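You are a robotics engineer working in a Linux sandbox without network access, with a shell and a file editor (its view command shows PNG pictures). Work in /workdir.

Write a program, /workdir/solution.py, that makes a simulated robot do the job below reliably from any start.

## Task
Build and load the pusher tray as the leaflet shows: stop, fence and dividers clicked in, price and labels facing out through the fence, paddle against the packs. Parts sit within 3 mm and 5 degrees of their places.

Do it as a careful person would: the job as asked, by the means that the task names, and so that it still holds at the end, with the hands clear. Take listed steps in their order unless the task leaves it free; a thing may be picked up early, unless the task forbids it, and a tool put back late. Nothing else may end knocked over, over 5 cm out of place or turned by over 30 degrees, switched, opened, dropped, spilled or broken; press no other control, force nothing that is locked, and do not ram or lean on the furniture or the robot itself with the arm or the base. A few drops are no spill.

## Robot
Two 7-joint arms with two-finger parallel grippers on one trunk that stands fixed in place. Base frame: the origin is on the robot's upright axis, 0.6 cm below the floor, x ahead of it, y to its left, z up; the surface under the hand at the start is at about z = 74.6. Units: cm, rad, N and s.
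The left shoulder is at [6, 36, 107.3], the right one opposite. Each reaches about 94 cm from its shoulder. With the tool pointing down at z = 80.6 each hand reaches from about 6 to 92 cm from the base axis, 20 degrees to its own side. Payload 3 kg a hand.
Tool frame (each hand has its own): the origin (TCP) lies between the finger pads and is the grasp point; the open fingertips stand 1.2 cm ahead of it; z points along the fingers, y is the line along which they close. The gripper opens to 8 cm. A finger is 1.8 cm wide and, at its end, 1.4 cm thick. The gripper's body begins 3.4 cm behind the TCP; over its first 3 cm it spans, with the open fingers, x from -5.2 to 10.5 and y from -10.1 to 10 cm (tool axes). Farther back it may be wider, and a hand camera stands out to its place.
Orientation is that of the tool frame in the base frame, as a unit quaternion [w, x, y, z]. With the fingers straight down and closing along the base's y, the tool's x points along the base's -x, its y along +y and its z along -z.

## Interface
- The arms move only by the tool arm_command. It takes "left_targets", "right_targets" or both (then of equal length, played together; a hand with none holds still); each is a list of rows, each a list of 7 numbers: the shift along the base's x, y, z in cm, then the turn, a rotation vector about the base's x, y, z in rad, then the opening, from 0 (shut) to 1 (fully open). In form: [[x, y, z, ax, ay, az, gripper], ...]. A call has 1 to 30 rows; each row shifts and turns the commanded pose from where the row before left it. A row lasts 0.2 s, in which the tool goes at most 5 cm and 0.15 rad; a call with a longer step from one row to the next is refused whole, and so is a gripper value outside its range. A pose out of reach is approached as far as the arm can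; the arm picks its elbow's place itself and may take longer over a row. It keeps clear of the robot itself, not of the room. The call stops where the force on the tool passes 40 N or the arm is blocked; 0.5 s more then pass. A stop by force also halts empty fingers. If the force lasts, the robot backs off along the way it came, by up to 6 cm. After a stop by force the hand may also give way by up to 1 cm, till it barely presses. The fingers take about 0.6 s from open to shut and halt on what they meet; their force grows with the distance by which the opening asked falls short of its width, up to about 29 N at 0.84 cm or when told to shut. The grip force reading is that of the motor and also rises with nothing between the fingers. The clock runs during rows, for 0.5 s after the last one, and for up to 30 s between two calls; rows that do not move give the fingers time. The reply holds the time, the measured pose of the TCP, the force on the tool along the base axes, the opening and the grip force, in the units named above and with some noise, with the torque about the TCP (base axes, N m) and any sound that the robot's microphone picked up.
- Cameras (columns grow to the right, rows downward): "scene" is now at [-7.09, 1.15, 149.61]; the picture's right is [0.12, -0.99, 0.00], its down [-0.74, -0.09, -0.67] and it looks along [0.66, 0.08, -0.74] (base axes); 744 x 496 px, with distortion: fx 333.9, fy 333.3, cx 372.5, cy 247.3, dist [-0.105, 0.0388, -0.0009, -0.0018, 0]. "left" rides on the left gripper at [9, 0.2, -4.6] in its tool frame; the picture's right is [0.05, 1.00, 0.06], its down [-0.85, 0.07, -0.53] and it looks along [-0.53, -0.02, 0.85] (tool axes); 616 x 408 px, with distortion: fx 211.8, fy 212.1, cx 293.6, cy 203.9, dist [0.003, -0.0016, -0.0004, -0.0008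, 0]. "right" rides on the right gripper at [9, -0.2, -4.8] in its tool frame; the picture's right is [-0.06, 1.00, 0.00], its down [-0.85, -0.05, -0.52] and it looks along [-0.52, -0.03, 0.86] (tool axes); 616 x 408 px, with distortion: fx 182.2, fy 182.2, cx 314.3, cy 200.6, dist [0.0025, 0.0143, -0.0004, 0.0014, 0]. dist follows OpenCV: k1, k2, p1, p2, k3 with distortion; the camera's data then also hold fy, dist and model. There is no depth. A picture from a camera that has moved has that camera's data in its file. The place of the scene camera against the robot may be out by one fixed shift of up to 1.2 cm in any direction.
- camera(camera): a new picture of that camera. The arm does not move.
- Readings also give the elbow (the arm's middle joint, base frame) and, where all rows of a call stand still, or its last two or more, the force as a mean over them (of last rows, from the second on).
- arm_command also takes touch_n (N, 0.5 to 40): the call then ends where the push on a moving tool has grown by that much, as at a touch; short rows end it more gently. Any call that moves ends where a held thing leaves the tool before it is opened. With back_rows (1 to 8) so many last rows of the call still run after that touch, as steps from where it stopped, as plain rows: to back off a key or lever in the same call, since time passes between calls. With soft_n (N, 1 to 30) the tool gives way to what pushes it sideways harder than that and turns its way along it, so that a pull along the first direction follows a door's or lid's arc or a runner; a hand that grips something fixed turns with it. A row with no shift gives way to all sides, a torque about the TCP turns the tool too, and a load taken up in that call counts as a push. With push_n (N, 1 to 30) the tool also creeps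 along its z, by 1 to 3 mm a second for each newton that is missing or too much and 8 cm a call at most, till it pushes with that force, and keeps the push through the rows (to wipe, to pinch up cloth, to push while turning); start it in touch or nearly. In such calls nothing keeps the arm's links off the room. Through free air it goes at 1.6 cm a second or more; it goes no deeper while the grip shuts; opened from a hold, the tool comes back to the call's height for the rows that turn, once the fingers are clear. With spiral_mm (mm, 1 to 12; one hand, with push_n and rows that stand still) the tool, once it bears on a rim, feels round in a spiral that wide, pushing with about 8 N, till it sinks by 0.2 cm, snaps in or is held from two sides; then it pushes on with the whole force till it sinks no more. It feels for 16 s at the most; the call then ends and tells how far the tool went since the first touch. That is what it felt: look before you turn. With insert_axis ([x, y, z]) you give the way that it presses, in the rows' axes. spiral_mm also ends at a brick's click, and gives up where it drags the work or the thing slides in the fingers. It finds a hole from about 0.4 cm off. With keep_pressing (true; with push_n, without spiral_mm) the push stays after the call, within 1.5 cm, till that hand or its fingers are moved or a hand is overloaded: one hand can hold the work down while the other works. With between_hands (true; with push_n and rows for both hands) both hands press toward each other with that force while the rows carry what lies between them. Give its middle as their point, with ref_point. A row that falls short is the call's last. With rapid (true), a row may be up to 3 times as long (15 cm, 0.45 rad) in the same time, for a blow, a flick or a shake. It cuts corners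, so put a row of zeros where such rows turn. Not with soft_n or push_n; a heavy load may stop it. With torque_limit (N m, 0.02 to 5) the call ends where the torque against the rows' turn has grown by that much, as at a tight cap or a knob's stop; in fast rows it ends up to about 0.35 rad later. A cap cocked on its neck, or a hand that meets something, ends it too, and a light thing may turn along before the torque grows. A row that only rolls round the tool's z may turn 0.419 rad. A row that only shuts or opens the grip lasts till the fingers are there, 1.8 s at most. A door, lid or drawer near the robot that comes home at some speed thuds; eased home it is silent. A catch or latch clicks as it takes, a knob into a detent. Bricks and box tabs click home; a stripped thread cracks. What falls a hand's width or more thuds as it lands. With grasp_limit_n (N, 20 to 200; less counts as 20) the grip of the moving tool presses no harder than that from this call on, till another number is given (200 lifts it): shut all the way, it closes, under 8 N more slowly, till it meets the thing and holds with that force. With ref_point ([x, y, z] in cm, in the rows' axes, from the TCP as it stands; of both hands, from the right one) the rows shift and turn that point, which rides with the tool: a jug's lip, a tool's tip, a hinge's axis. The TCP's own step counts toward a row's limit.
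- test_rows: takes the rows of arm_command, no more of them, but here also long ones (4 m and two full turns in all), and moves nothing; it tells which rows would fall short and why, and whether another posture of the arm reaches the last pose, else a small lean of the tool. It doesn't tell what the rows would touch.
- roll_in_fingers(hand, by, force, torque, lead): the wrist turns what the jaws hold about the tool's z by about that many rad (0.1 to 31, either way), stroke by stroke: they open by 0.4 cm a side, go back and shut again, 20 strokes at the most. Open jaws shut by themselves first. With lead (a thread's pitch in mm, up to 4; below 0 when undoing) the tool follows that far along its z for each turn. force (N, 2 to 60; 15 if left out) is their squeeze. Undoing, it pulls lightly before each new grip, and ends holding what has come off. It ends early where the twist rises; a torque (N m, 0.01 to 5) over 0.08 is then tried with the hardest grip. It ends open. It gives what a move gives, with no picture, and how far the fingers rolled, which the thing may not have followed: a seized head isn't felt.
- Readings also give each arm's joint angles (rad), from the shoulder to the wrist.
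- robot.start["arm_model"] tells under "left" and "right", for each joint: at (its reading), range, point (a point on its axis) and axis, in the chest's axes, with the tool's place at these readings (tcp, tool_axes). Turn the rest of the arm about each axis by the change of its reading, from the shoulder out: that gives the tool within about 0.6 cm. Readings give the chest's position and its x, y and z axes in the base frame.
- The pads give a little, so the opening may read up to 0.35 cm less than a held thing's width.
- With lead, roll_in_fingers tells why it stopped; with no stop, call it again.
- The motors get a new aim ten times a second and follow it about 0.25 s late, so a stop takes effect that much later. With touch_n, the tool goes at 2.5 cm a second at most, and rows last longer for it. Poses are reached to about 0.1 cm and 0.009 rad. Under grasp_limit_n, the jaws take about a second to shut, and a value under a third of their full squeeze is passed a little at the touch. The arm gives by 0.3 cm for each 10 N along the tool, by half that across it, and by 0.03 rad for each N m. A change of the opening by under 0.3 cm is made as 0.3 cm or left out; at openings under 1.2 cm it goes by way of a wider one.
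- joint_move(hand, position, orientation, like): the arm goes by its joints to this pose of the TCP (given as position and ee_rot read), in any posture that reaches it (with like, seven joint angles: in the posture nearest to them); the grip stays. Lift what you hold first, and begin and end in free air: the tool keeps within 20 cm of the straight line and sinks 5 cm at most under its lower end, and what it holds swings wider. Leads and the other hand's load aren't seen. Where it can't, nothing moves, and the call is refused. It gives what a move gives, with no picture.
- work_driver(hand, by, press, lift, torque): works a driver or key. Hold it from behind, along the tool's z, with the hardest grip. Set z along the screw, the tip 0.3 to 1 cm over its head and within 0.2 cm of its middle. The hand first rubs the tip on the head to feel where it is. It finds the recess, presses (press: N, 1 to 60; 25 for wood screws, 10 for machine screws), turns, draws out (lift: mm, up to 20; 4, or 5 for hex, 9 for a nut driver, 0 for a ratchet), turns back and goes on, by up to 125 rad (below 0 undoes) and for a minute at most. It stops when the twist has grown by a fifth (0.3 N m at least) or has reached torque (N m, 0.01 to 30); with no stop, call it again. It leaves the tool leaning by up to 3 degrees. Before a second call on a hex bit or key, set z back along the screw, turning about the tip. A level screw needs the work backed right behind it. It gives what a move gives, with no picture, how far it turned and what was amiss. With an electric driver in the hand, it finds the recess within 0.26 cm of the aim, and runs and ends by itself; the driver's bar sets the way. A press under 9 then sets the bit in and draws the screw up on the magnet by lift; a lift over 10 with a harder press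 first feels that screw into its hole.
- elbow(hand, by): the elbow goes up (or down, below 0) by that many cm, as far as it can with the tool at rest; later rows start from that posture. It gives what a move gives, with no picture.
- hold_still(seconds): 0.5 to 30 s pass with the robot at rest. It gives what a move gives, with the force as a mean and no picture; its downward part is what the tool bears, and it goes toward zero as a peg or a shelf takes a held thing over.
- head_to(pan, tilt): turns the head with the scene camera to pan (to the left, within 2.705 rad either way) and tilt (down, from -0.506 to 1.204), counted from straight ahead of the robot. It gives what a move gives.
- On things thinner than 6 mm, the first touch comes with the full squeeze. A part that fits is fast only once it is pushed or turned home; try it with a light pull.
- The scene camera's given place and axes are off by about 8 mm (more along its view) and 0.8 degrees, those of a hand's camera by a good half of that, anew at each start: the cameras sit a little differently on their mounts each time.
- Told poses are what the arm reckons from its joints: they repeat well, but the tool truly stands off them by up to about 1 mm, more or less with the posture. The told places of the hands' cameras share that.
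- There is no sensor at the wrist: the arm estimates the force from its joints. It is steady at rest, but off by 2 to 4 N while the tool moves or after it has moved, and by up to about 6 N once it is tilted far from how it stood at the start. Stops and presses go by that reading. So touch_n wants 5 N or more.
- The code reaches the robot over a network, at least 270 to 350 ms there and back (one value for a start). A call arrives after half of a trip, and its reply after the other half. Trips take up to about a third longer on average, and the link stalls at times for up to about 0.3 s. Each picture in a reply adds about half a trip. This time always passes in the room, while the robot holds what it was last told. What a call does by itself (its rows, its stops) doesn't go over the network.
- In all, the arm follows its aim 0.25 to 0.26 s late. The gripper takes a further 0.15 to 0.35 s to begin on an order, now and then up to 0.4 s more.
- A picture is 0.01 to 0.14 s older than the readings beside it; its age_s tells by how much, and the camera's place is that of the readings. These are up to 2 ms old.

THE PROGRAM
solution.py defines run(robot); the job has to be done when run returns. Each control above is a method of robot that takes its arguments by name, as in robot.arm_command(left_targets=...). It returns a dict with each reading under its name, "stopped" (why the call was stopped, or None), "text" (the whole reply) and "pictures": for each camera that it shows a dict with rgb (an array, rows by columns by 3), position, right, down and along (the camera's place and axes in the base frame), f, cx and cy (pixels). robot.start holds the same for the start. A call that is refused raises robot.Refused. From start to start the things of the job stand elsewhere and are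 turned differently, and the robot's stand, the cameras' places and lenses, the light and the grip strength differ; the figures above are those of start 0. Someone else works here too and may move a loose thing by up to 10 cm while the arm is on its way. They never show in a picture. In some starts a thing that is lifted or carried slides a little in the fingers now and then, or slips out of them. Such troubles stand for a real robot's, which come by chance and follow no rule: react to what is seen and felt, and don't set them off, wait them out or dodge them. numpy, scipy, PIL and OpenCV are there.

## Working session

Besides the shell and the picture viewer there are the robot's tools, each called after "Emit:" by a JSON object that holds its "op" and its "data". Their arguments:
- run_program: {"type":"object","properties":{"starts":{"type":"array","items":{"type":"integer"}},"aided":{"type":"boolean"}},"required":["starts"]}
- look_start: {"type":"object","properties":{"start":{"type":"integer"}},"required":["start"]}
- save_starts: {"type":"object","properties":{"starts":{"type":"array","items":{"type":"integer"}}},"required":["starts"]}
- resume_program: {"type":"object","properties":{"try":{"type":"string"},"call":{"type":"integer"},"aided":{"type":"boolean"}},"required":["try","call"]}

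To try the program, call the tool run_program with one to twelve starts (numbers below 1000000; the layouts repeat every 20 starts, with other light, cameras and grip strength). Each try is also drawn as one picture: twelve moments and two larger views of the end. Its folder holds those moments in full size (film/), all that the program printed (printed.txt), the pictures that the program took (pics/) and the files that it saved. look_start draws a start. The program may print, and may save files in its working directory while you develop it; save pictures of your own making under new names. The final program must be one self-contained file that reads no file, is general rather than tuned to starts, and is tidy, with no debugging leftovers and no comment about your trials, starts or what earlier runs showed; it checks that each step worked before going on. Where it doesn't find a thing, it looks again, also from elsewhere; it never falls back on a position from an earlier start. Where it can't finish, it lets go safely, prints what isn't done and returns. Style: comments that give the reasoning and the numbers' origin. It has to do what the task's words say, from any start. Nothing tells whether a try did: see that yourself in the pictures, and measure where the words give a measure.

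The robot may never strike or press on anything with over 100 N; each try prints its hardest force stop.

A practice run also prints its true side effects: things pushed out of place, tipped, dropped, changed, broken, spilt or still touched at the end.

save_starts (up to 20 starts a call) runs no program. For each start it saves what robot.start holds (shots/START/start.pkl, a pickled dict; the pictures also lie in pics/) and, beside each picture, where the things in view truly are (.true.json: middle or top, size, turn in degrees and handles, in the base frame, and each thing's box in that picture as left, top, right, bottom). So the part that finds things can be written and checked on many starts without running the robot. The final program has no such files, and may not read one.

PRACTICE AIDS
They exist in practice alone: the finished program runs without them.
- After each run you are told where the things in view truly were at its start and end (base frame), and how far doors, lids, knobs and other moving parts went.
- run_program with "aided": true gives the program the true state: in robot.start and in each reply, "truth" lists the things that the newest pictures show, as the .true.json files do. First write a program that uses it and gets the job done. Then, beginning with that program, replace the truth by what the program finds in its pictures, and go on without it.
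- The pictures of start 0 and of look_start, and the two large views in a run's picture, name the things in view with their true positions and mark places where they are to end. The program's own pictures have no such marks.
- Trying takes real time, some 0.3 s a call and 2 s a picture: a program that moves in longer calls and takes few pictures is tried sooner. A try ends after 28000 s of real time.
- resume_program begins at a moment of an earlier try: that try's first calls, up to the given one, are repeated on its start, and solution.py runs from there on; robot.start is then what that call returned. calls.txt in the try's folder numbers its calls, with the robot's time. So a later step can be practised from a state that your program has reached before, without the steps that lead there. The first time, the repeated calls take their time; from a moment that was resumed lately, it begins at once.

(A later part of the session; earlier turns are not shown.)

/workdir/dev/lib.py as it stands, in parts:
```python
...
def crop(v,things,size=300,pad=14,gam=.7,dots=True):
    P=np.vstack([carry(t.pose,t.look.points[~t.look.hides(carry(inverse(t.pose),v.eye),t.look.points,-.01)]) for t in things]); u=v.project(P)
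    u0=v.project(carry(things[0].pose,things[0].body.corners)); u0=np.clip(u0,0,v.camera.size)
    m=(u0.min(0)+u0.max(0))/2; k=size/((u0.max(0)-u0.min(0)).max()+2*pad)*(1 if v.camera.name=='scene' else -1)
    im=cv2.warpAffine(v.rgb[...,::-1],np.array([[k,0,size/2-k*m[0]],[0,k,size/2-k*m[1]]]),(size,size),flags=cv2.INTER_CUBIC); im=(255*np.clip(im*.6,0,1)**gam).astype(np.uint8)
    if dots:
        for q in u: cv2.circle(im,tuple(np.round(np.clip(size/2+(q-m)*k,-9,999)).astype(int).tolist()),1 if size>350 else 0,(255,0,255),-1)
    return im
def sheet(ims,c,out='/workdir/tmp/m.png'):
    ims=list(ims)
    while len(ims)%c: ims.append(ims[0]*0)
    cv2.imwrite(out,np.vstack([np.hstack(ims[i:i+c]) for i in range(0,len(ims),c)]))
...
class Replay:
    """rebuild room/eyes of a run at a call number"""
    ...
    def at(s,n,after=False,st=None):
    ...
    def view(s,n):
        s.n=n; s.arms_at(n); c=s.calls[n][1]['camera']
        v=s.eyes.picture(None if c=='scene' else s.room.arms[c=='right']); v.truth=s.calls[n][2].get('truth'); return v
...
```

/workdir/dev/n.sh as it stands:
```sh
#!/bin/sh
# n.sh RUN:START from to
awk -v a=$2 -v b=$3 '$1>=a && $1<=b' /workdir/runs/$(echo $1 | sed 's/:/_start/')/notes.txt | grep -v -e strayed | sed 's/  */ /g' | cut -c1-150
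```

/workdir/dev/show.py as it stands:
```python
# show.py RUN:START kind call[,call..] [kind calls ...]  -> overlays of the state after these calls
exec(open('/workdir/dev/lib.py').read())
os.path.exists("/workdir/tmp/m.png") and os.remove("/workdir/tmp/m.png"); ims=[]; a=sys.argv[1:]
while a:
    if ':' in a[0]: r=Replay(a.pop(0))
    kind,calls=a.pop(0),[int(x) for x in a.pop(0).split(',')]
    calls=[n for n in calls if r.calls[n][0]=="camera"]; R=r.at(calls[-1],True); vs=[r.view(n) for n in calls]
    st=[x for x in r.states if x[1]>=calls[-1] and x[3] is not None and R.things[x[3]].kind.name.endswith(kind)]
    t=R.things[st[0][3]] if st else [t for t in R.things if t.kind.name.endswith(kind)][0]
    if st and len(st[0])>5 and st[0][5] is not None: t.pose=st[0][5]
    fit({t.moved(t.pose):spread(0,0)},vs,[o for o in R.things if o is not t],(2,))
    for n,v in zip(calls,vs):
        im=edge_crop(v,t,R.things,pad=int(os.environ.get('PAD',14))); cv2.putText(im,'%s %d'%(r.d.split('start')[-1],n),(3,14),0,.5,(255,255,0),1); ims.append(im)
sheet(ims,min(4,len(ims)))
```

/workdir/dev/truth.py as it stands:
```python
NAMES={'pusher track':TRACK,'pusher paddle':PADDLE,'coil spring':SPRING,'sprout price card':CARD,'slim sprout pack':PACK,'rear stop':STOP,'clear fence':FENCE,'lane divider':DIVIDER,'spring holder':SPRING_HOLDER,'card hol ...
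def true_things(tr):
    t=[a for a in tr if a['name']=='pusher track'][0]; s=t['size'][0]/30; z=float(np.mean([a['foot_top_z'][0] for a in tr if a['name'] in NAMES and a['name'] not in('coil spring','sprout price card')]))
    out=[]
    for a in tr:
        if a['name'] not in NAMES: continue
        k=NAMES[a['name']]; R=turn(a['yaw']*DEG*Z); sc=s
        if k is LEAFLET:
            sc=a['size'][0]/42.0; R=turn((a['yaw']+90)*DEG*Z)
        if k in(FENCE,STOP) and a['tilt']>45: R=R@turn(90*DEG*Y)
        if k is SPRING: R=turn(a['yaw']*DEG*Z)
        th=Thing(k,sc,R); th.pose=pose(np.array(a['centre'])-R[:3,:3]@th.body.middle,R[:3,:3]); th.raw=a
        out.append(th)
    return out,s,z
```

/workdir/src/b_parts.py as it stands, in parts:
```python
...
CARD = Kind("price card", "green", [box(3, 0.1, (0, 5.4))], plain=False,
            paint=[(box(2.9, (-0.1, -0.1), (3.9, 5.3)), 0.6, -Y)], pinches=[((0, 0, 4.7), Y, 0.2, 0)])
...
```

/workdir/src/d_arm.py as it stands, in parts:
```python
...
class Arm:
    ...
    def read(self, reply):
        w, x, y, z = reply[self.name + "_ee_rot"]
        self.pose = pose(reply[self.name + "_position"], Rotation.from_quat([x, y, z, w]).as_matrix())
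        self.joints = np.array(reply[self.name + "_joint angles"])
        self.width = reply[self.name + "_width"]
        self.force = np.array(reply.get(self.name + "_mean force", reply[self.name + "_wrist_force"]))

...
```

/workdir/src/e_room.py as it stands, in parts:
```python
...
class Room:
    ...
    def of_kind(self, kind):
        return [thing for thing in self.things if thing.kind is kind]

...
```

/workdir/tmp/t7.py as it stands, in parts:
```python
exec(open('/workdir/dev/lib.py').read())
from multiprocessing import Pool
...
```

Emit:
{"op": "run_program", "data": {"starts": [11,12,13,14,15,16,17,18,19,3,9,7], "aided": true}}

```text
start 11: the program ran to its end; ended at 1004 s after 559 calls; force stops 0; side effects: none; picture: runs/015_start11/film.png
truly, at the start (base frame, cm): pusher track middle [64.2, -1.2, 74.5], turned -101.0 degrees; pusher paddle middle [36.1, -26.1, 77.2], turned -13.0 degrees; coil spring middle [48.1, -29.2, 75.6], turned 83.0 degrees; sprout price card middle [60.6, -26.5, 76.7], turned 109.0 degrees; slim sprout pack middle [80.8, 18.7, 78.4], turned -140.0 degrees; slim sprout pack middle [54.5, 27.8, 78.4], turned 115.0 degrees; slim sprout pack middle [71.9, 27.4, 78.4], turned -111.0 degrees; rear stop middle [59.3, -41.2, 74.3], turned -169.0 degrees; clear fence middle [51.2, 10.1, 74.1], turned -13.0 degrees; lane divider middle [41.0, 3.9, 76.3], turned -98.0 degrees; lane divider middle [45.7, -11.3, 76.3], turned -105.0 degrees; spring holder middle [48.1, -29.2, 74.3], turned -94.0 degrees; card holder middle [60.7, -26.4, 74.3], turned 109.0 degrees; leaflet middle [88.0, -14.5, 85.9], turned -111.0 degrees
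truly, at the end (base frame, cm): pusher track middle [64.2, -1.0, 74.5], turned -101.0 degrees; pusher paddle middle [63.5, -4.6, 78.5], turned -101.0 degrees; coil spring middle [63.4, -5.3, 77.4], turned 80.0 degrees; sprout price card middle [66.8, 13.1, 78.4], turned 170.0 degrees; slim sprout pack middle [66.3, 10.2, 80.5], turned 169.0 degrees; slim sprout pack middle [64.4, 0.4, 80.5], turned 169.0 degrees; slim sprout pack middle [65.6, 5.4, 80.5], turned 169.0 degrees; rear stop middle [62.0, -13.1, 75.9], turned -101.0 degrees; clear fence middle [66.9, 13.1, 76.4], turned 79.0 degrees; lane divider middle [58.9, 1.3, 76.9], turned -101.0 degrees; lane divider middle [70.0, -0.8, 76.9], turned -101.0 degrees
The tray is built and loaded.

start 12: the program ran to its end; ended at 1215 s after 776 calls; force stops 0; side effects: pt card is still touched; picture: runs/015_start12/film.png
truly, at the start (base frame, cm): pusher track middle [54.5, -18.4, 75.7], turned -91.0 degrees; pusher paddle middle [59.2, -43.0, 78.3], turned -164.0 degrees; coil spring middle [47.5, -44.7, 76.7], turned 80.0 degrees; sprout price card middle [83.2, 9.3, 77.8], turned 171.0 degrees; slim sprout pack middle [59.7, 3.1, 79.4], turned 95.0 degrees; slim sprout pack middle [39.6, -33.7, 79.4], turned 82.0 degrees; slim sprout pack middle [59.4, 16.1, 79.4], turned 125.0 degrees; rear stop middle [41.6, 11.1, 75.5], turned -160.0 degrees; clear fence middle [54.6, -55.8, 75.3], turned -158.0 degrees; lane divider middle [36.3, -11.7, 77.4], turned -87.0 degrees; lane divider middle [40.1, -9.5, 77.4], turned -84.0 degrees; spring holder middle [47.5, -44.7, 75.5], turned -100.0 degrees; card holder middle [83.2, 9.2, 75.5], turned 171.0 degrees; leaflet middle [80.3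, -23.8, 88.9], turned -101.0 degrees
truly, at the end (base frame, cm): pusher track middle [54.5, -18.5, 75.7], turned -91.0 degrees; pusher paddle middle [54.5, -21.9, 79.4], turned -91.0 degrees; coil spring middle [54.4, -22.7, 78.5], turned 89.0 degrees; sprout price card middle [54.8, -4.9, 86.7], turned 178.0 degrees; slim sprout pack middle [59.7, 3.1, 79.4], turned 95.0 degrees; slim sprout pack middle [39.6, -33.7, 79.4], turned 82.0 degrees; slim sprout pack middle [59.4, 16.1, 79.4], turned 125.0 degrees; rear stop middle [54.3, -30.1, 77.0], turned -91.0 degrees; clear fence middle [54.8, -4.9, 77.5], turned 89.0 degrees; lane divider middle [36.3, -11.7, 77.4], turned -87.0 degrees; lane divider middle [40.1, -9.5, 77.4], turned -84.0 degrees; leaflet middle [80.3, -23.8, 88.9], turned -101.0 degrees; card holder middle [83.1, 8.4, 75.5], turned 171.0 degrees; spring holder middle [47.4, -44.7, 75.5], turned -100.0 degrees
Not done: put the price card in; leave the card's holder where it was; click the first div

start 13: the program ran to its end; ended at 1047 s after 568 calls; force stops 0; side effects: none; picture: runs/015_start13/film.png
truly, at the start (base frame, cm): pusher track middle [51.9, -7.4, 74.9], turned -71.0 degrees; pusher paddle middle [60.7, 29.2, 77.4], turned -15.0 degrees; coil spring middle [44.5, -32.1, 75.8], turned 70.0 degrees; sprout price card middle [64.9, 20.6, 76.9], turned 26.0 degrees; slim sprout pack middle [34.9, -38.0, 78.4], turned -91.0 degrees; slim sprout pack middle [54.4, 13.8, 78.4], turned -53.0 degrees; slim sprout pack middle [63.8, -39.3, 78.4], turned -97.0 degrees; rear stop middle [43.8, 21.9, 74.7], turned -109.0 degrees; clear fence middle [41.5, -45.5, 74.5], turned 84.0 degrees; lane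 divider middle [33.0, -3.8, 76.5], turned -95.0 degrees; lane divider middle [38.9, -13.8, 76.5], turned -81.0 degrees; spring holder middle [44.5, -32.1, 74.7], turned -108.0 degrees; leaflet middle [80.5, -16.0, 86.7], turned -102.0 degrees; card holder middle [64.9, 20.7, 74.7], turned 26.0 degrees
truly, at the end (base frame, cm): pusher track middle [51.9, -7.4, 74.9], turned -71.0 degrees; pusher paddle middle [52.9, -10.5, 78.5], turned -70.0 degrees; coil spring middle [53.2, -11.2, 77.5], turned 110.0 degrees; sprout price card middle [47.6, 4.9, 78.4], turned -161.0 degrees; slim sprout pack middle [50.1, -1.9, 80.3], turned -160.0 degrees; slim sprout pack middle [51.3, -6.3, 80.3], turned -160.0 degrees; slim sprout pack middle [48.6, 2.3, 80.3], turned -161.0 degrees; rear stop middle [55.5, -17.9, 76.1], turned 109.0 degrees; clear fence middle [47.6, 4.9, 76.6], turned -71.0 degrees; lane divider middle [46.7, -8.0, 77.1], turned -71.0 degrees; lane divider middle [56.3, -4.7, 77.1], turned -71.0 degrees; plum middle [51.6, 84.2, 77.0], turned -12.0 degrees; plum middle [58.4, 83.8, 77.0], turned 78.0 degrees
The tray is built and loaded.

start 14: the program ran to its end; ended at 886 s after 485 calls; force stops 0; side effects: none; picture: runs/015_start14/film.png
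truly, at the start (base frame, cm): pusher track middle [60.6, 3.8, 75.7], turned -94.0 degrees; pusher paddle middle [66.4, 32.3, 78.4], turned -5.0 degrees; coil spring middle [51.7, -30.4, 76.7], turned 69.0 degrees; sprout price card middle [90.8, 24.9, 77.9], turned 69.0 degrees; slim sprout pack middle [39.9, -21.8, 79.6], turned -85.0 degrees; slim sprout pack middle [67.4, -26.7, 79.6], turned -31.0 degrees; slim sprout pack middle [59.9, 45.9, 79.6], turned -16.0 degrees; rear stop middle [51.2, 33.3, 75.5], turned -141.0 degrees; clear fence middle [58.7, -36.5, 75.3], turned -72.0 degrees; lane divider middle [44.1, 4.8, 77.5], turned -104.0 degrees; lane divider middle [48.3, -1.7, 77.5], turned -98.0 degrees; spring holder middle [51.7, -30.4, 75.5], turned -111.0 degrees; leaflet middle [87.1, -13.2, 88.2], turned -103.0 degrees; card holder middle [91.0, 24.8, 75.5], turned 69.0 degrees
truly, at the end (base frame, cm): pusher track middle [60.6, 3.6, 75.7], turned -94.0 degrees; pusher paddle middle [60.3, -0.2, 79.7], turned -93.0 degrees; coil spring middle [60.3, -1.1, 78.6], turned -93.0 degrees; sprout price card middle [61.6, 17.9, 79.6], turned 176.0 degrees; slim sprout pack middle [60.6, 4.9, 81.6], turned 178.0 degrees; slim sprout pack middle [61.4, 14.8, 81.6], turned 176.0 degrees; slim sprout pack middle [61.0, 9.7, 81.6], turned 178.0 degrees; rear stop middle [59.7, -8.6, 77.1], turned -94.0 degrees; clear fence middle [61.7, 17.9, 77.6], turned -94.0 degrees; lane divider middle [55.1, 5.3, 78.1], turned -94.0 degrees; lane divider middle [66.3, 4.4, 78.1], turned -94.0 degrees
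The tray is built and loaded.

start 15: the program ran to its end; ended at 848 s after 494 calls; force stops 0; side effects: none; picture: runs/015_start15/film.png
truly, at the start (base frame, cm): pusher track middle [52.3, 8.5, 75.1], turned -82.0 degrees; pusher paddle middle [60.7, 31.5, 77.9], turned -137.0 degrees; coil spring middle [45.9, -20.4, 76.2], turned 94.0 degrees; sprout price card middle [35.5, -20.1, 77.4], turned -75.0 degrees; slim sprout pack middle [61.4, -19.2, 79.2], turned -105.0 degrees; slim sprout pack middle [35.2, 42.3, 79.2], turned -23.0 degrees; slim sprout pack middle [60.1, 49.3, 79.2], turned -78.0 degrees; rear stop middle [45.2, -35.0, 75.0], turned -54.0 degrees; clear fence middle [43.8, 29.2, 74.7], turned -55.0 degrees; lane divider middle [31.9, 6.4, 77.0], turned -72.0 degrees; lane divider middle [38.2, -0.2, 77.0], turned -88.0 degrees; spring holder middle [45.9, -20.4, 75.0], turned -86.0 degrees; leaflet middle [75.6, 4.1, 88.2], turned -84.0 degrees; card holder middle [35.4, -20.1, 75.0], turned -75.0 degrees
truly, at the end (base frame, cm): pusher track middle [52.2, 8.5, 75.1], turned -82.0 degrees; pusher paddle middle [52.7, 4.7, 79.2], turned -82.0 degrees; coil spring middle [52.8, 3.8, 78.1], turned 97.0 degrees; sprout price card middle [50.3, 23.1, 79.1], turned -173.0 degrees; slim sprout pack middle [50.7, 20.0, 81.2], turned -172.0 degrees; slim sprout pack middle [52.1, 9.9, 81.2], turned -173.0 degrees; slim sprout pack middle [51.3, 15.1, 81.2], turned -172.0 degrees; rear stop middle [53.9, -3.9, 76.6], turned -82.0 degrees; clear fence middle [50.3, 23.1, 77.1], turned -83.0 degrees; lane divider middle [46.4, 9.0, 77.6], turned -82.0 degrees; lane divider middle [57.8, 10.5, 77.6], turned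 -82.0 degrees
The tray is built and loaded.

start 16: the program ran to its end; ended at 981 s after 538 calls; force stops 0; side effects: none; picture: runs/015_start16/film.png
truly, at the start (base frame, cm): pusher track middle [62.3, -0.7, 75.8], turned -62.0 degrees; pusher paddle middle [49.2, -31.1, 78.5], turned 31.0 degrees; coil spring middle [63.9, -35.8, 76.9], turned 94.0 degrees; sprout price card middle [61.5, 22.2, 78.0], turned -9.0 degrees; slim sprout pack middle [80.5, -24.6, 79.6], turned 19.0 degrees; slim sprout pack middle [52.3, 25.9, 79.6], turned -80.0 degrees; slim sprout pack middle [63.5, 45.9, 79.6], turned -139.0 degrees; rear stop middle [41.9, 23.6, 75.7], turned -57.0 degrees; clear fence middle [75.8, -35.5, 75.5], turned -37.0 degrees; lane divider middle [47.0, -13.3, 77.6], turned -90.0 degrees; lane divider middle [52.8, -7.4, 77.6], turned -76.0 degrees; spring holder middle [63.9, -35.8, 75.7], turned -86.0 degrees; card holder middle [61.5, 22.1, 75.7], turned -9.0 degrees; leaflet middle [85.4, 8.1, 88.6], turned -76.0 degrees
truly, at the end (base frame, cm): pusher track middle [62.4, -0.7, 75.8], turned -63.0 degrees; pusher paddle middle [64.1, -3.9, 79.7], turned -62.0 degrees; coil spring middle [64.4, -4.7, 78.7], turned -62.0 degrees; sprout price card middle [56.1, 11.5, 79.6], turned -152.0 degrees; slim sprout pack middle [57.3, 8.7, 81.5], turned -153.0 degrees; slim sprout pack middle [61.9, 0.4, 81.5], turned -152.0 degrees; slim sprout pack middle [59.7, 4.5, 81.5], turned -153.0 degrees; rear stop middle [67.8, -11.1, 77.2], turned -62.0 degrees; clear fence middle [56.1, 11.5, 77.7], turned -62.0 degrees; lane divider middle [57.1, -2.1, 78.2], turned -63.0 degrees; lane divider middle [66.6, 2.8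, 78.2], turned 117.0 degrees; plum middle [34.0, 84.1, 77.9], turned 5.0 degrees; plum middle [40.6, 85.8, 77.9], turned 96.0 degrees; plum middle [38.9, 92.4, 77.9], turned -101.0 degrees
The tray is built and loaded.

start 17: the program ran to its end; ended at 1195 s after 654 calls; force stops 0; side effects: none; picture: runs/015_start17/film.png
truly, at the start (base frame, cm): pusher track middle [73.2, -13.0, 75.1], turned 76.0 degrees; pusher paddle middle [86.7, 16.7, 77.6], turned -80.0 degrees; coil spring middle [59.2, -35.1, 76.0], turned 48.0 degrees; sprout price card middle [50.3, -30.5, 77.1], turned -79.0 degrees; slim sprout pack middle [65.9, -42.2, 78.7], turned -143.0 degrees; slim sprout pack middle [72.6, 12.3, 78.7], turned -96.0 degrees; slim sprout pack middle [78.2, 35.2, 78.7], turned 133.0 degrees; rear stop middle [53.5, -57.7, 74.9], turned -96.0 degrees; clear fence middle [61.5, 9.0, 74.7], turned -21.0 degrees; lane divider middle [52.7, -11.6, 76.7], turned -93.0 degrees; lane divider middle [59.2, -10.4, 76.7], turned -83.0 degrees; card holder middle [50.1, -30.5, 74.9], turned -79.0 degrees; spring holder middle [59.2, -35.1, 74.9], turned -132.0 degrees; leaflet middle [96.7, -19.0, 88.3], turned -104.0 degrees
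truly, at the end (base frame, cm): pusher track middle [73.1, -13.3, 75.1], turned 76.0 degrees; pusher paddle middle [74.1, -9.2, 78.7], turned 77.0 degrees; coil spring middle [74.3, -8.4, 77.8], turned 77.0 degrees; sprout price card middle [70.0, -26.2, 78.7], turned -14.0 degrees; slim sprout pack middle [73.0, -13.7, 80.6], turned -13.0 degrees; slim sprout pack middle [70.7, -23.5, 80.6], turned -14.0 degrees; slim sprout pack middle [71.7, -18.9, 80.6], turned -12.0 degrees; rear stop middle [75.8, -2.3, 76.4], turned 76.0 degrees; clear fence middle [70.0, -26.2, 76.8], turned 76.0 degrees; lane divider middle [77.9, -15.7, 77.3], turned -104.0 degrees; lane divider middle [67.8, -13.2, 77.3], turned -104.0 degrees
The tray is built and loaded.

start 18: the program ran to its end; ended at 1095 s after 771 calls; force stops 0; side effects: none; picture: runs/015_start18/film.png
truly, at the start (base frame, cm): pusher track middle [76.4, -10.8, 75.7], turned 79.0 degrees; pusher paddle middle [72.6, -30.1, 78.3], turned -110.0 degrees; coil spring middle [59.7, -36.6, 76.7], turned -132.0 degrees; sprout price card middle [80.8, 20.6, 77.8], turned -34.0 degrees; slim sprout pack middle [53.5, -30.1, 79.5], turned -104.0 degrees; slim sprout pack middle [70.8, 9.1, 79.5], turned 16.0 degrees; slim sprout pack middle [78.6, 32.6, 79.5], turned 0.0 degrees; rear stop middle [68.8, 23.9, 75.5], turned 115.0 degrees; clear fence middle [70.6, -42.9, 75.3], turned 62.0 degrees; lane divider middle [65.5, -8.6, 77.4], turned -110.0 degrees; lane divider middle [53.9, -4.1, 77.4], turned -113.0 degrees; spring holder middle [59.7, -36.6, 75.5], turned -129.0 degrees; card holder middle [80.7, 20.5, 75.5], turned -34.0 degrees; leaflet middle [94.7, -24.3, 87.2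], turned -109.0 degrees
truly, at the end (base frame, cm): pusher track middle [74.5, -16.4, 75.7], turned 74.0 degrees; pusher paddle middle [76.7, -8.6, 79.5], turned 74.0 degrees; coil spring middle [76.9, -7.8, 78.5], turned -106.0 degrees; sprout price card middle [80.8, 20.6, 77.8], turned -34.0 degrees; slim sprout pack middle [85.9, 9.0, 79.5], turned -29.0 degrees; slim sprout pack middle [70.8, 9.1, 79.5], turned 16.0 degrees; slim sprout pack middle [78.6, 32.6, 79.5], turned 0.0 degrees; rear stop middle [68.8, 23.9, 75.5], turned 115.0 degrees; clear fence middle [69.5, -43.5, 76.9], turned 60.0 degrees; lane divider middle [65.5, -8.6, 77.4], turned -110.0 degrees; lane divider middle [53.9, -4.1, 77.4], turned -113.0 degrees
Not done: click the fence in; click the stop in; put the price card in; leave the card's h

start 19: the program ran to its end; ended at 933 s after 531 calls; force stops 0; side effects: none; picture: runs/015_start19/film.png
truly, at the start (base frame, cm): pusher track middle [62.3, -7.4, 75.0], turned -84.0 degrees; pusher paddle middle [63.2, -40.8, 77.8], turned 99.0 degrees; coil spring middle [48.3, -33.3, 76.1], turned 106.0 degrees; sprout price card middle [54.2, 26.2, 77.2], turned -94.0 degrees; slim sprout pack middle [70.4, 15.3, 79.0], turned -103.0 degrees; slim sprout pack middle [58.5, 16.4, 79.0], turned -3.0 degrees; slim sprout pack middle [40.2, -28.2, 79.0], turned -88.0 degrees; rear stop middle [43.0, 17.2, 74.8], turned 123.0 degrees; clear fence middle [40.0, -43.9, 74.6], turned 79.0 degrees; lane divider middle [36.3, -7.9, 76.8], turned -91.0 degrees; lane divider middle [47.9, -10.9, 76.8], turned -86.0 degrees; spring holder middle [48.3, -33.3, 74.8], turned -74.0 degrees; card holder middle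 [54.0, 26.2, 74.8], turned -94.0 degrees
truly, at the end (base frame, cm): pusher track middle [62.3, -7.5, 75.0], turned -84.0 degrees; pusher paddle middle [62.8, -11.2, 79.0], turned -83.0 degrees; coil spring middle [62.9, -12.0, 78.0], turned -84.0 degrees; sprout price card middle [60.6, 7.0, 79.0], turned -174.0 degrees; slim sprout pack middle [61.0, 3.9, 81.0], turned -173.0 degrees; slim sprout pack middle [61.6, -1.1, 81.0], turned -172.0 degrees; slim sprout pack middle [62.2, -6.1, 81.0], turned -173.0 degrees; rear stop middle [63.7, -19.8, 76.4], turned -83.0 degrees; clear fence middle [60.7, 7.0, 77.0], turned -83.0 degrees; lane divider middle [56.5, -6.9, 77.5], turned -84.0 degrees; lane divider middle [67.8, -5.6, 77.5], turned -83.0 degrees; plum middle [55.0, 85.4, 77.0], turned -12.0 degrees
The tray is built and loaded.

start 3: the program ran to its end; ended at 996 s after 580 calls; force stops 0; side effects: none; picture: runs/015_start3/film.png
truly, at the start (base frame, cm): pusher track middle [72.9, -3.4, 75.6], turned 102.0 degrees; pusher paddle middle [83.4, -32.8, 78.4], turned 178.0 degrees; coil spring middle [62.7, -25.3, 76.7], turned -81.0 degrees; sprout price card middle [79.2, 40.5, 77.9], turned 66.0 degrees; slim sprout pack middle [79.9, 24.1, 79.7], turned -103.0 degrees; slim sprout pack middle [70.6, 23.8, 79.7], turned 140.0 degrees; slim sprout pack middle [53.2, -30.7, 79.7], turned -132.0 degrees; rear stop middle [63.5, -39.6, 75.5], turned -93.0 degrees; clear fence middle [56.6, 22.9, 75.2], turned -40.0 degrees; lane divider middle [48.9, 7.1, 77.5], turned -88.0 degrees; lane divider middle [55.2, -4.2, 77.5], turned -90.0 degrees; spring holder middle [62.7, -25.3, 75.5], turned -82.0 degrees; card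 holder middle [79.4, 40.4, 75.5], turned 66.0 degrees
truly, at the end (base frame, cm): pusher track middle [72.9, -3.4, 75.6], turned 102.0 degrees; pusher paddle middle [72.1, 0.4, 79.7], turned 101.0 degrees; coil spring middle [71.9, 1.2, 78.7], turned -78.0 degrees; sprout price card middle [75.9, -17.8, 79.6], turned -168.0 degrees; slim sprout pack middle [75.3, -14.8, 81.8], turned 12.0 degrees; slim sprout pack middle [73.2, -4.7, 81.8], turned 11.0 degrees; slim sprout pack middle [74.3, -9.8, 81.8], turned 12.0 degrees; rear stop middle [70.3, 9.0, 77.1], turned -78.0 degrees; clear fence middle [75.9, -17.8, 77.6], turned 102.0 degrees; lane divider middle [78.8, -3.5, 78.1], turned -78.0 degrees; lane divider middle [67.5, -5.8, 78.1], turned -78.0 degrees
The tray is built and loaded.

start 9: the program ran to its end; ended at 1044 s after 590 calls; force stops 0; side effects: none; picture: runs/015_start9/film.png
truly, at the start (base frame, cm): pusher track middle [55.8, 5.5, 74.5], turned 80.0 degrees; pusher paddle middle [32.6, -15.1, 77.2], turned -15.0 degrees; coil spring middle [43.6, -21.5, 75.5], turned 60.0 degrees; sprout price card middle [63.3, 40.9, 76.7], turned 17.0 degrees; slim sprout pack middle [80.0, 27.9, 78.5], turned -164.0 degrees; slim sprout pack middle [66.5, 28.0, 78.5], turned -90.0 degrees; slim sprout pack middle [57.4, -22.5, 78.5], turned -48.0 degrees; rear stop middle [46.3, 33.4, 74.3], turned -156.0 degrees; clear fence middle [53.8, -35.2, 74.1], turned -131.0 degrees; lane divider middle [35.9, 15.3, 76.3], turned -99.0 degrees; lane divider middle [43.2, 11.3, 76.3], turned -103.0 degrees; spring holder middle [43.6, -21.5, 74.3], turned -120.0 degrees; leaflet middle [78.6, -7.2, 87.0], turned -100.0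 degrees; card holder middle [63.3, 40.8, 74.3], turned 17.0 degrees
truly, at the end (base frame, cm): pusher track middle [55.8, 5.5, 74.5], turned 80.0 degrees; pusher paddle middle [56.4, 9.3, 78.5], turned 80.0 degrees; coil spring middle [56.6, 10.1, 77.5], turned 81.0 degrees; sprout price card middle [53.2, -8.9, 78.4], turned -10.0 degrees; slim sprout pack middle [55.4, 4.3, 80.5], turned -10.0 degrees; slim sprout pack middle [54.3, -0.8, 80.5], turned -10.0 degrees; slim sprout pack middle [53.9, -5.8, 80.5], turned -10.0 degrees; rear stop middle [58.0, 17.8, 75.9], turned -101.0 degrees; clear fence middle [53.2, -8.9, 76.4], turned 80.0 degrees; lane divider middle [61.2, 3.2, 76.9], turned -100.0 degrees; lane divider middle [49.9, 5.3, 76.9], turned -100.0 degrees; lemon name plate middle [38.9, -91.7, 79.1], turned -100.0 degrees; kiwi name plate middle [43.8, -92.6, 80.2], turned -100.0 degrees; lime name plate middle [34.1, -90.9, 78.0], turned -100.0 degrees; avocado name plate middle [29.2, -90.0, 76.9], turned -100.0 degrees
Not done: load the middle pack

start 7: the program ran to its end; ended at 933 s after 540 calls; force stops 0; side effects: none; picture: runs/015_start7/film.png
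truly, at the start (base frame, cm): pusher track middle [48.0, -9.2, 74.1], turned -93.0 degrees; pusher paddle middle [51.7, -31.0, 76.8], turned 113.0 degrees; coil spring middle [40.5, -34.7, 75.2], turned 95.0 degrees; sprout price card middle [33.4, -34.8, 76.3], turned -68.0 degrees; slim sprout pack middle [55.5, 12.9, 78.0], turned 0.0 degrees; slim sprout pack middle [49.0, 22.0, 78.0], turned 23.0 degrees; slim sprout pack middle [57.9, 34.4, 78.0], turned -110.0 degrees; rear stop middle [32.6, 16.7, 74.0], turned -120.0 degrees; clear fence middle [60.3, -40.1, 73.7], turned 97.0 degrees; lane divider middle [28.0, -13.9, 75.9], turned -91.0 degrees; lane divider middle [32.4, -4.5, 75.9], turned -92.0 degrees; spring holder middle [40.5, -34.7, 74.0], turned -85.0 degrees; leaflet middle [71.5, -5.4, 85.5], turned -92.0 degrees; card holder middle [33.2, -34.8, 74.0], turned -68.0 degrees
truly, at the end (base frame, cm): pusher track middle [48.0, -9.0, 74.1], turned -93.0 degrees; pusher paddle middle [47.8, -12.5, 78.1], turned -93.0 degrees; coil spring middle [47.7, -13.4, 77.1], turned 87.0 degrees; sprout price card middle [48.8, 5.2, 78.0], turned 177.0 degrees; slim sprout pack middle [48.6, 2.2, 80.0], turned 177.0 degrees; slim sprout pack middle [48.0, -7.6, 80.0], turned 177.0 degrees; slim sprout pack middle [48.5, -2.5, 80.0], turned 177.0 degrees; rear stop middle [47.3, -21.2, 75.5], turned -93.0 degrees; clear fence middle [48.8, 5.2, 76.0], turned -93.0 degrees; lane divider middle [42.5, -7.5, 76.6], turned -93.0 degrees; lane divider middle [53.6, -8.1, 76.6], turned -93.0 degrees; plum middle [43.5, 85.4, 76.1], turned -10.0 degrees; plum middle [50.3, 85.4, 76.1], turned 81.0 degrees
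The tray is built and loaded.
```

```bash
cd /workdir; cp -r src tmp/src_015; ls runs/015_start3; for d in runs/015_*; do echo $d; grep '!!!' $d/notes.txt | cut -c1-130 | head -24; done
```

```text
calls.txt
film
film.png
log.pkl
notes.txt
pics
printed.txt
solution.py
states.pkl
runs/015_start11
 234 !!! Trouble: the left arm fell short
 528 !!! The tray is built and loaded.
runs/015_start12
 296 !!! Trouble: the price card does not go into its seat
 346 !!! Trouble: the price card does not go into its seat
 398 !!! Trouble: the price card does not go into its seat
 446 !!! Trouble: the price card does not go into its seat
 499 !!! Trouble: the price card does not go into its seat
 548 !!! Trouble: the price card does not go into its seat
 600 !!! Trouble: the price card does not go into its seat
 651 !!! Trouble: the price card does not go into its seat
 702 !!! Trouble: the price card does not go into its seat
 752 !!! Trouble: the price card does not go into its seat
 753 !!! Trouble: there is no way to take the price card to its place as it lies
 753 !!! Trouble: there is no way to take the price card to its place as it lies
 753 !!! Trouble: there is no way to take the price card to its place as it lies
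 753 !!! Trouble: there is no way to take the price card to its place as it lies
 753 !!! Trouble: there is no way to take the price card to its place as it lies
 753 !!! Trouble: there is no way to take the price card to its place as it lies
 753 !!! Trouble: there is no way to take the price card to its place as it lies
 753 !!! Trouble: there is no way to take the price card to its place as it lies
 753 !!! Trouble: there is no way to take the price card to its place as it lies
 753 !!! Trouble: there is no way to take the price card to its place as it lies
 753 !!! Not done: put the price card in; leave the card's holder where it was; click the first divider in; click the second divid
runs/015_start13
 246 !!! Trouble: the left arm has no clear way
 531 !!! Trouble: the left arm has no way out
 536 !!! The tray is built and loaded.
runs/015_start14
 459 !!! The tray is built and loaded.
runs/015_start15
 468 !!! The tray is built and loaded.
runs/015_start16
 345 !!! Trouble: the divider has slipped out of the fingers
 509 !!! The tray is built and loaded.
runs/015_start17
 225 !!! Trouble: stopped in row 6 (right hand): the held thing left the tool; the commanded pose is now the measured one
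 245 !!! Trouble: the fence has slipped out of the fingers
 617 !!! The tray is built and loaded.
runs/015_start18
  95 !!! Trouble: the paddle is not in its seat
 275 !!! Trouble: the fence does not go into its seat
 325 !!! Trouble: the fence does not go into its seat
 375 !!! Trouble: the fence does not go into its seat
 423 !!! Trouble: the fence does not go into its seat
 476 !!! Trouble: the fence does not go into its seat
 529 !!! Trouble: the fence does not go into its seat
 581 !!! Trouble: the fence does not go into its seat
 633 !!! Trouble: the fence does not go into its seat
 681 !!! Trouble: the fence does not go into its seat
 732 !!! Trouble: the fence does not go into its seat
 749 !!! Not done: click the fence in; click the stop in; put the price card in; leave the card's holder where it was; click the f
runs/015_start19
 178 !!! Trouble: the right arm has no clear way
 500 !!! The tray is built and loaded.
runs/015_start3
 548 !!! The tray is built and loaded.
runs/015_start7
 212 !!! Trouble: the fence does not go into its seat
 512 !!! The tray is built and loaded.
runs/015_start9
 510 !!! Trouble: the pack is not in its seat
 510 !!! Trouble: no hand can get at the pack
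 516 !!! Trouble: no hand can get at the pack
 522 !!! Trouble: no hand can get at the pack
 528 !!! Trouble: no hand can get at the pack
 534 !!! Trouble: no hand can get at the pack
 540 !!! Trouble: no hand can get at the pack
 546 !!! Trouble: no hand can get at the pack
 552 !!! Trouble: no hand can get at the pack
 558 !!! Trouble: no hand can get at the pack
 560 !!! Not done: load the middle pack
```

```bash
cd /workdir && echo "== 12"; sh dev/n.sh 015:12 225 350; echo "== 3"; grep -n -e card runs/015_start3/notes.txt | sed 's/  */ /g' | cut -c1-140 | head -50
```

```text
== 12
 228 461 pressed stop 1.00 -5.70 0.50 18.90 -0.01 -0.03 -0.12
 230 464 STEP fit_card 74.40
 234 472 confirm card holder sup 0.75 moved 0.06 1.0 err(0.01 0.01 -0.06|0 t0) 0.86 0.00
 234 472 confirm price card sup 0.66 moved 0.09 1.1 err(0.06 -0.02 -0.09|1 t3) 0.60 0.00
 234 472 card price card 0.22
 234 472 plan price card 10.06 1.00 1.00 0.00
 236 476 confirm card holder sup 0.71 moved 0.21 0.7 err(-0.20 0.00 -0.06|1 t0) 0.84 0.00
 236 476 confirm price card sup 0.76 moved 0.05 0.9 err(-0.11 0.02 -0.09|2 t3) 0.38 0.00
 238 481 confirm card holder sup 0.70 moved 0.01 0.1 err(-0.21 -0.01 -0.06|0 t0) 0.83 0.00
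 238 481 confirm price card sup 0.77 moved 0.08 0.6 err(-0.04 0.01 -0.10|3 t3) 0.38 0.00
 242 489 grip price card 0.00 0.18 0.20 -0.01 -0.09 0.05
 250 503 load price card sup 0.70 moved 0.14 1.3 err(-0.08 0.14 -0.20|1 t0) 0.70 0.74
 261 521 lower price card 0.00 0.02 0.12 2.71
 268 532 lower price card 0.10 0.03 0.02 2.84
 277 544 lower price card -0.10 -0.04 0.02 2.63
 286 556 lower price card 0.20 -0.03 0.00 2.85
 295 569 lower price card -0.20 0.01 -0.04 2.66
 296 !!! Trouble: the price card does not go into its seat
 297 573 plan price card 1.19 1.00 1.00 0.00
 301 576 load price card sup 0.74 moved 0.06 0.4 err(-0.03 0.24 -0.20|1 t1) 0.74 0.74
 308 588 lower price card 0.00 0.05 -0.02 2.82
 317 600 lower price card 0.10 0.06 -0.04 2.81
 326 613 lower price card -0.10 0.02 0.08 2.65
 335 625 lower price card 0.20 0.03 0.00 2.83
 345 639 lower price card -0.20 -0.03 0.02 2.61
 346 !!! Trouble: the price card does not go into its seat
 347 643 plan price card 1.17 1.00 1.00 0.00
== 3
10: 47 86 search card holder sup 0.81 mer 0.80 
20: 47 86 search card holder sup 0.91 mer 0.90 
92: 266 504 STEP fit_card 84.55
93: 270 510 confirm card holder sup 0.83 moved 0.04 0.1 err(0.01 0.03 0.03|0 t0) 0.89 0.00
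94: 270 510 confirm price card sup 0.76 moved 0.15 2.2 err(0.07 -0.01 0.09|2 t3) 0.38 0.00
95: 270 510 card price card 0.00
96: 270 510 plan card holder 2.65 1.00 1.00 0.00
97: 272 516 confirm card holder sup 0.87 moved 0.03 0.0 err(-0.01 0.00 0.03|0 t0) 0.92 0.00
98: 274 521 confirm card holder sup 0.88 moved 0.03 0.1 err(-0.03 0.01 0.02|0 t0) 0.93 0.00
99: 277 528 grip card holder 0.00 4.22 4.27 0.02 -0.05 -0.09
100: 287 544 load card holder sup 0.82 moved 0.04 0.1 err(-0.00 0.03 0.01|0 t0) 0.82 0.00
101: 291 552 down card holder -0.07
102: 296 562 plan price card 0.60 -1.00 1.00 0.00
103: 300 571 confirm card holder sup 0.85 moved 0.07 0.3 err(-0.08 0.06 0.03|0 t0) 0.86 0.00
104: 300 571 confirm price card sup 0.46 moved 0.04 0.4 err(0.12 -0.39 0.09|179 t7) 0.23 0.00
105: 302 574 confirm card holder sup 0.84 moved 0.04 0.0 err(-0.09 0.03 0.02|0 t0) 0.86 0.00
106: 302 574 confirm price card sup 0.44 moved 0.02 0.3 err(0.12 -0.44 0.07|179 t7) 0.22 0.00
107: 306 583 grip price card 0.00 0.22 0.21 0.10 -0.01 0.02
108: 315 599 load price card sup 0.75 moved 0.06 0.9 err(0.02 0.02 0.08|180 t0) 0.75 0.85
109: 327 618 lower price card 0.00 0.02 0.03 0.06
111: 332 622 confirm price card sup 0.73 moved 0.08 1.1 err(-0.03 0.06 0.09|180 t2) 0.36 0.00
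112: 332 622 check price card 1.00 0.08 0.02
114: 332 622 plan card holder 0.89 1.00 1.00 0.00
115: 336 632 confirm card holder sup 0.82 moved 0.23 0.7 err(-0.03 -0.04 0.01|0 t0) 0.90 0.00
116: 338 637 confirm card holder sup 0.86 moved 0.07 0.2 err(-0.04 0.03 -0.01|0 t0) 0.92 0.00
117: 341 644 grip card holder 0.00 4.22 4.27 0.06 0.02 -0.08
118: 350 660 load card holder sup 0.83 moved 0.08 0.3 err(-0.01 0.07 0.04|0 t0) 0.83 0.00
119: 354 668 down card holder -0.07
```

```bash
cd /workdir && echo "== 18"; sh dev/n.sh 015:18 55 280 | grep -v "confirm track"; echo "== 9";  sh dev/n.sh 015:9 440 512
```

```text
== 18
 62 147 load paddle sup 0.71 moved 0.03 0.6 err(0.07 -0.11 -0.15|1 t0) 0.71 0.82
 71 162 lower paddle 0.00 0.03 -0.04 0.06
 75 166 load paddle sup 0.70 moved 0.20 2.3 err(-0.02 -0.04 -0.11|2 t3) 0.70 0.87
 75 166 slide paddle 0.00 -0.31 -0.70 1.13
 78 173 load paddle sup 0.64 moved 0.20 1.2 err(-0.04 -0.02 -0.08|2 t2) 0.64 0.60
 78 173 slide paddle 0.00 -0.23 0.14 -0.22
 81 176 load paddle sup 0.66 moved 0.01 0.1 err(-0.02 -0.10 -0.08|2 t2) 0.66 0.61
 81 176 slide paddle 0.00 -0.02 -0.06 0.05
 86 183 confirm paddle sup 0.38 moved 0.07 0.0 err(0.09 0.00 -0.08|5 t0) 0.67 0.00
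 86 183 check paddle 0.00 0.00 0.00
 95 201 confirm paddle sup 0.40 moved 0.06 0.1 err(0.08 0.04 -0.10|5 t0) 0.68 0.00
 95 201 check paddle 0.00 0.00 0.00
 95 !!! Trouble: the paddle is not in its seat
 101 213 confirm paddle sup 0.48 moved 0.02 0.0 err(0.11 0.17 -0.09|5 t0) 0.72 0.00
 101 213 plan paddle 0.18 -1.00 1.00 0.00
 103 216 confirm paddle sup 0.28 moved 0.06 0.0 err(0.08 0.00 -0.10|5 t0) 0.60 0.00
 105 219 confirm paddle sup 0.31 moved 0.04 0.0 err(0.06 0.00 -0.10|5 t0) 0.61 0.00
 108 226 grip paddle 0.00 0.40 0.40 -0.02 0.07 -0.02
 111 228 load paddle sup 0.78 moved 0.09 0.3 err(-0.04 -0.10 -0.21|0 t0) 0.78 0.55
 111 228 slide paddle 0.00 0.00 -0.01 -0.01
 115 232 confirm paddle sup 0.80 moved 0.13 0.0 err(-0.08 -0.07 -0.08|0 t0) 0.88 0.00
 115 232 check paddle 1.00 0.13 0.00
 115 232 STEP fit_spring 62.52
 115 232 plan spring 7.61 -1.00 1.00 1.00
 115 232 plan pack 8.56 1.00 1.00 0.00
 120 245 confirm pack sup 0.64 moved 0.13 0.1 err(0.03 -0.18 -0.09|1 t0) 0.70 0.36
 123 253 grip pack 0.00 4.62 4.62 0.02 -0.02 0.11
 132 269 load pack sup 0.67 moved 0.13 0.5 err(-0.03 0.02 -0.16|0 t0) 0.67 0.00
 138 282 down pack 0.01
 141 286 plan spring 1.61 -1.00 1.00 0.00
 146 296 confirm spring holder sup 0.89 moved 0.06 0.1 err(-0.03 0.07 -0.09|0 t0) 0.94 0.00
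 146 296 confirm spring sup 0.65 moved 0.08 0.2 err(-0.07 0.02 -0.13|3 t90) 0.32 0.00
 148 302 confirm spring holder sup 0.91 moved 0.03 0.0 err(-0.00 0.05 -0.09|0 t0) 0.95 0.00
 148 302 confirm spring sup 0.72 moved 0.08 0.2 err(-0.03 0.04 -0.07|3 t90) 0.36 0.00
 151 308 grip spring 0.00 1.92 2.01 0.01 0.02 0.00
 161 324 load spring sup 0.59 moved 0.06 0.0 err(-0.05 -0.10 -0.10|1 t90) 0.59 0.63
 161 324 confirm paddle sup 0.30 moved 0.06 0.0 err(-0.19 -0.42 -0.08|0 t0) 0.61 0.00
 170 340 lower spring 0.00 0.06 0.03 0.11
 175 345 confirm paddle sup 0.68 moved 0.32 0.0 err(-0.05 -0.01 -0.09|0 t0) 0.83 0.00
 175 345 confirm spring sup 0.69 moved 0.08 0.0 err(0.02 0.04 -0.17|0 t90) 0.34 0.00
 175 345 check spring 1.00 0.08 0.00
 175 345 STEP fit_paddle 67.19
 175 345 plan paddle 0.36 -1.00 1.00 0.00
 180 355 confirm paddle sup 0.77 moved 0.02 0.0 err(-0.02 -0.08 -0.09|0 t0) 0.86 0.00
 182 358 confirm paddle sup 0.76 moved 0.02 0.0 err(-0.02 -0.07 -0.09|0 t0) 0.85 0.00
 185 365 grip paddle 0.00 0.34 0.40 0.01 0.05 0.06
 188 368 load paddle sup 0.75 moved 0.05 0.5 err(-0.04 -0.11 -0.21|0 t0) 0.75 0.56
 188 368 slide paddle 0.00 0.01 0.00 0.00
 192 372 confirm paddle sup 0.80 moved 0.15 0.0 err(-0.09 -0.09 -0.08|0 t0) 0.87 0.00
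 192 372 check paddle 1.00 0.15 0.00
 192 372 STEP click_in 68.01
 192 372 plan fence 9.29 -1.00 0.00 0.00
 195 384 confirm fence sup 0.77 moved 0.11 0.4 err(-0.14 -0.04 -0.11|179 t90) 0.89 1.00
 197 390 confirm fence sup 0.45 moved 0.05 0.2 err(-0.14 -0.09 -0.10|179 t90) 0.54 0.00
 200 397 grip fence 0.00 4.34 4.41 -0.02 -0.06 0.03
 208 412 load fence sup 0.73 moved 0.07 0.4 err(-0.00 -0.10 -0.17|120 t90) 0.73 0.00
 212 420 down fence -0.07
 217 429 plan fence 2.41 -1.00 1.00 0.00
 220 433 confirm fence sup 0.59 moved 0.05 1.0 err(-0.07 -0.00 -0.07|119 t90) 0.64 0.00
 222 436 confirm fence sup 0.58 moved 0.02 0.2 err(-0.07 -0.03 -0.07|119 t90) 0.63 0.00
 225 446 grip fence 0.00 1.21 1.20 -0.03 -0.01 0.01
 233 460 load fence sup 0.70 moved 0.13 0.5 err(-0.04 -0.11 -0.18|0 t0) 0.70 0.66
 241 472 lower fence 0.00 0.05 -0.01 1.34
 250 482 lower fence 0.10 -0.03 0.01 1.31
 260 493 lower fence -0.10 -0.06 0.14 1.29
 264 499 lower fence 0.20 0.02 0.06 1.28
 274 511 lower fence -0.20 -0.13 -0.01 1.26
 275 !!! Trouble: the fence does not go into its seat
 276 515 plan fence 0.85 -1.00 1.00 0.00
 280 518 load fence sup 0.71 moved 0.05 0.9 err(-0.05 -0.08 -0.22|1 t0) 0.71 0.64
== 9
 446 853 load pack sup 0.65 moved 0.09 0.8 err(-0.04 0.04 0.00|1 t0) 0.65 0.89
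 446 853 confirm track sup 0.89 moved 0.01 0.0 err(-0.04 0.04 -0.12|0 t0) 0.87 0.00
 446 853 confirm paddle sup 0.68 moved 0.10 0.0 err(-0.04 -0.08 -0.09|0 t0) 0.80 0.00
 459 878 lower pack 0.00 -0.07 0.02 0.14
 470 889 confirm track sup 0.87 moved 0.01 0.0 err(-0.04 0.05 -0.12|0 t0) 0.85 0.00
 470 889 confirm pack sup 0.65 moved 0.13 0.4 err(-0.00 -0.02 -0.07|0 t0) 0.68 0.65
 470 889 check pack 1.00 0.13 0.01
 470 889 STEP load_middle_pack 89.26
 470 889 plan pack 0.82 -1.00 1.00 0.00
 474 898 confirm pack sup 0.67 moved 0.12 0.3 err(0.03 0.07 -0.10|0 t0) 0.73 0.59
 477 905 grip pack 0.00 4.86 4.87 0.00 -0.02 0.02
 486 920 load pack sup 0.65 moved 0.09 0.8 err(0.02 0.01 -0.10|1 t0) 0.65 0.87
 496 940 lower pack 0.00 -0.08 0.03 -0.05
 501 944 confirm track sup 0.85 moved 0.02 0.0 err(-0.00 -0.03 -0.13|0 t0) 0.89 0.00
 501 944 confirm pack sup 0.59 moved 0.31 0.3 err(0.07 0.04 -0.06|0 t0) 0.72 1.00
 501 944 check pack 1.00 0.31 0.01
 510 960 confirm track sup 0.87 moved 0.02 0.0 err(0.01 -0.01 -0.13|0 t0) 0.89 0.00
 510 960 confirm pack sup 0.62 moved 0.06 0.4 err(0.04 0.02 -0.08|1 t0) 0.74 1.00
 510 960 check pack 1.00 0.34 0.01
 510 !!! Trouble: the pack is not in its seat
 510 !!! Trouble: no hand can get at the pack
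```

```bash
cd /workdir && python dev/show.py 015:3 card 270,300,302,314,315,331,332 015:12 card 234,249,250,300,301
```

```text
(no output)
```

View /workdir/tmp/m.png

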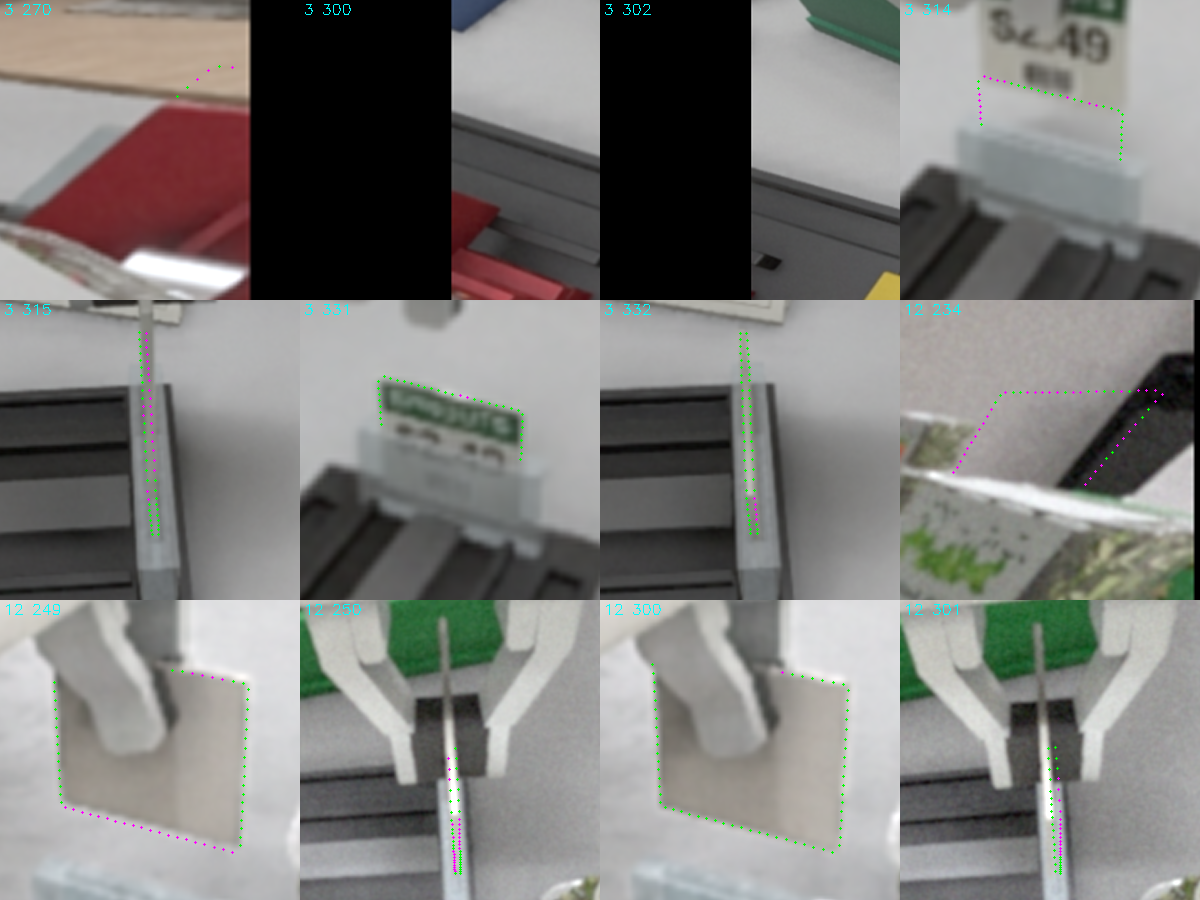

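```bash
cd /workdir && cat > tmp/t22.py <<'E'
exec(open('/workdir/dev/lib.py').read())
ims=[]
for d in sorted(glob.glob('runs/01[125]_*')):
    r=Replay(d)
    for st in r.states:
        if st[2]=='card':
            R=r.at(st[1],st=st); v=r.view(st[1]); c=R.of_kind(CARD)[0]
            im=crop(v,[c],170,10); g=[l for l in open(d+'/notes.txt') if ' card     price' in l][0].split()[-1]
            cv2.putText(im,d[5:].replace('_start',':')+' '+g,(3,14),0,.5,(255,0,0),1); ims.append(im)
sheet(ims,7)
E
OMP_NUM_THREADS=1 python tmp/t22.py
```

```text
(no output)
```

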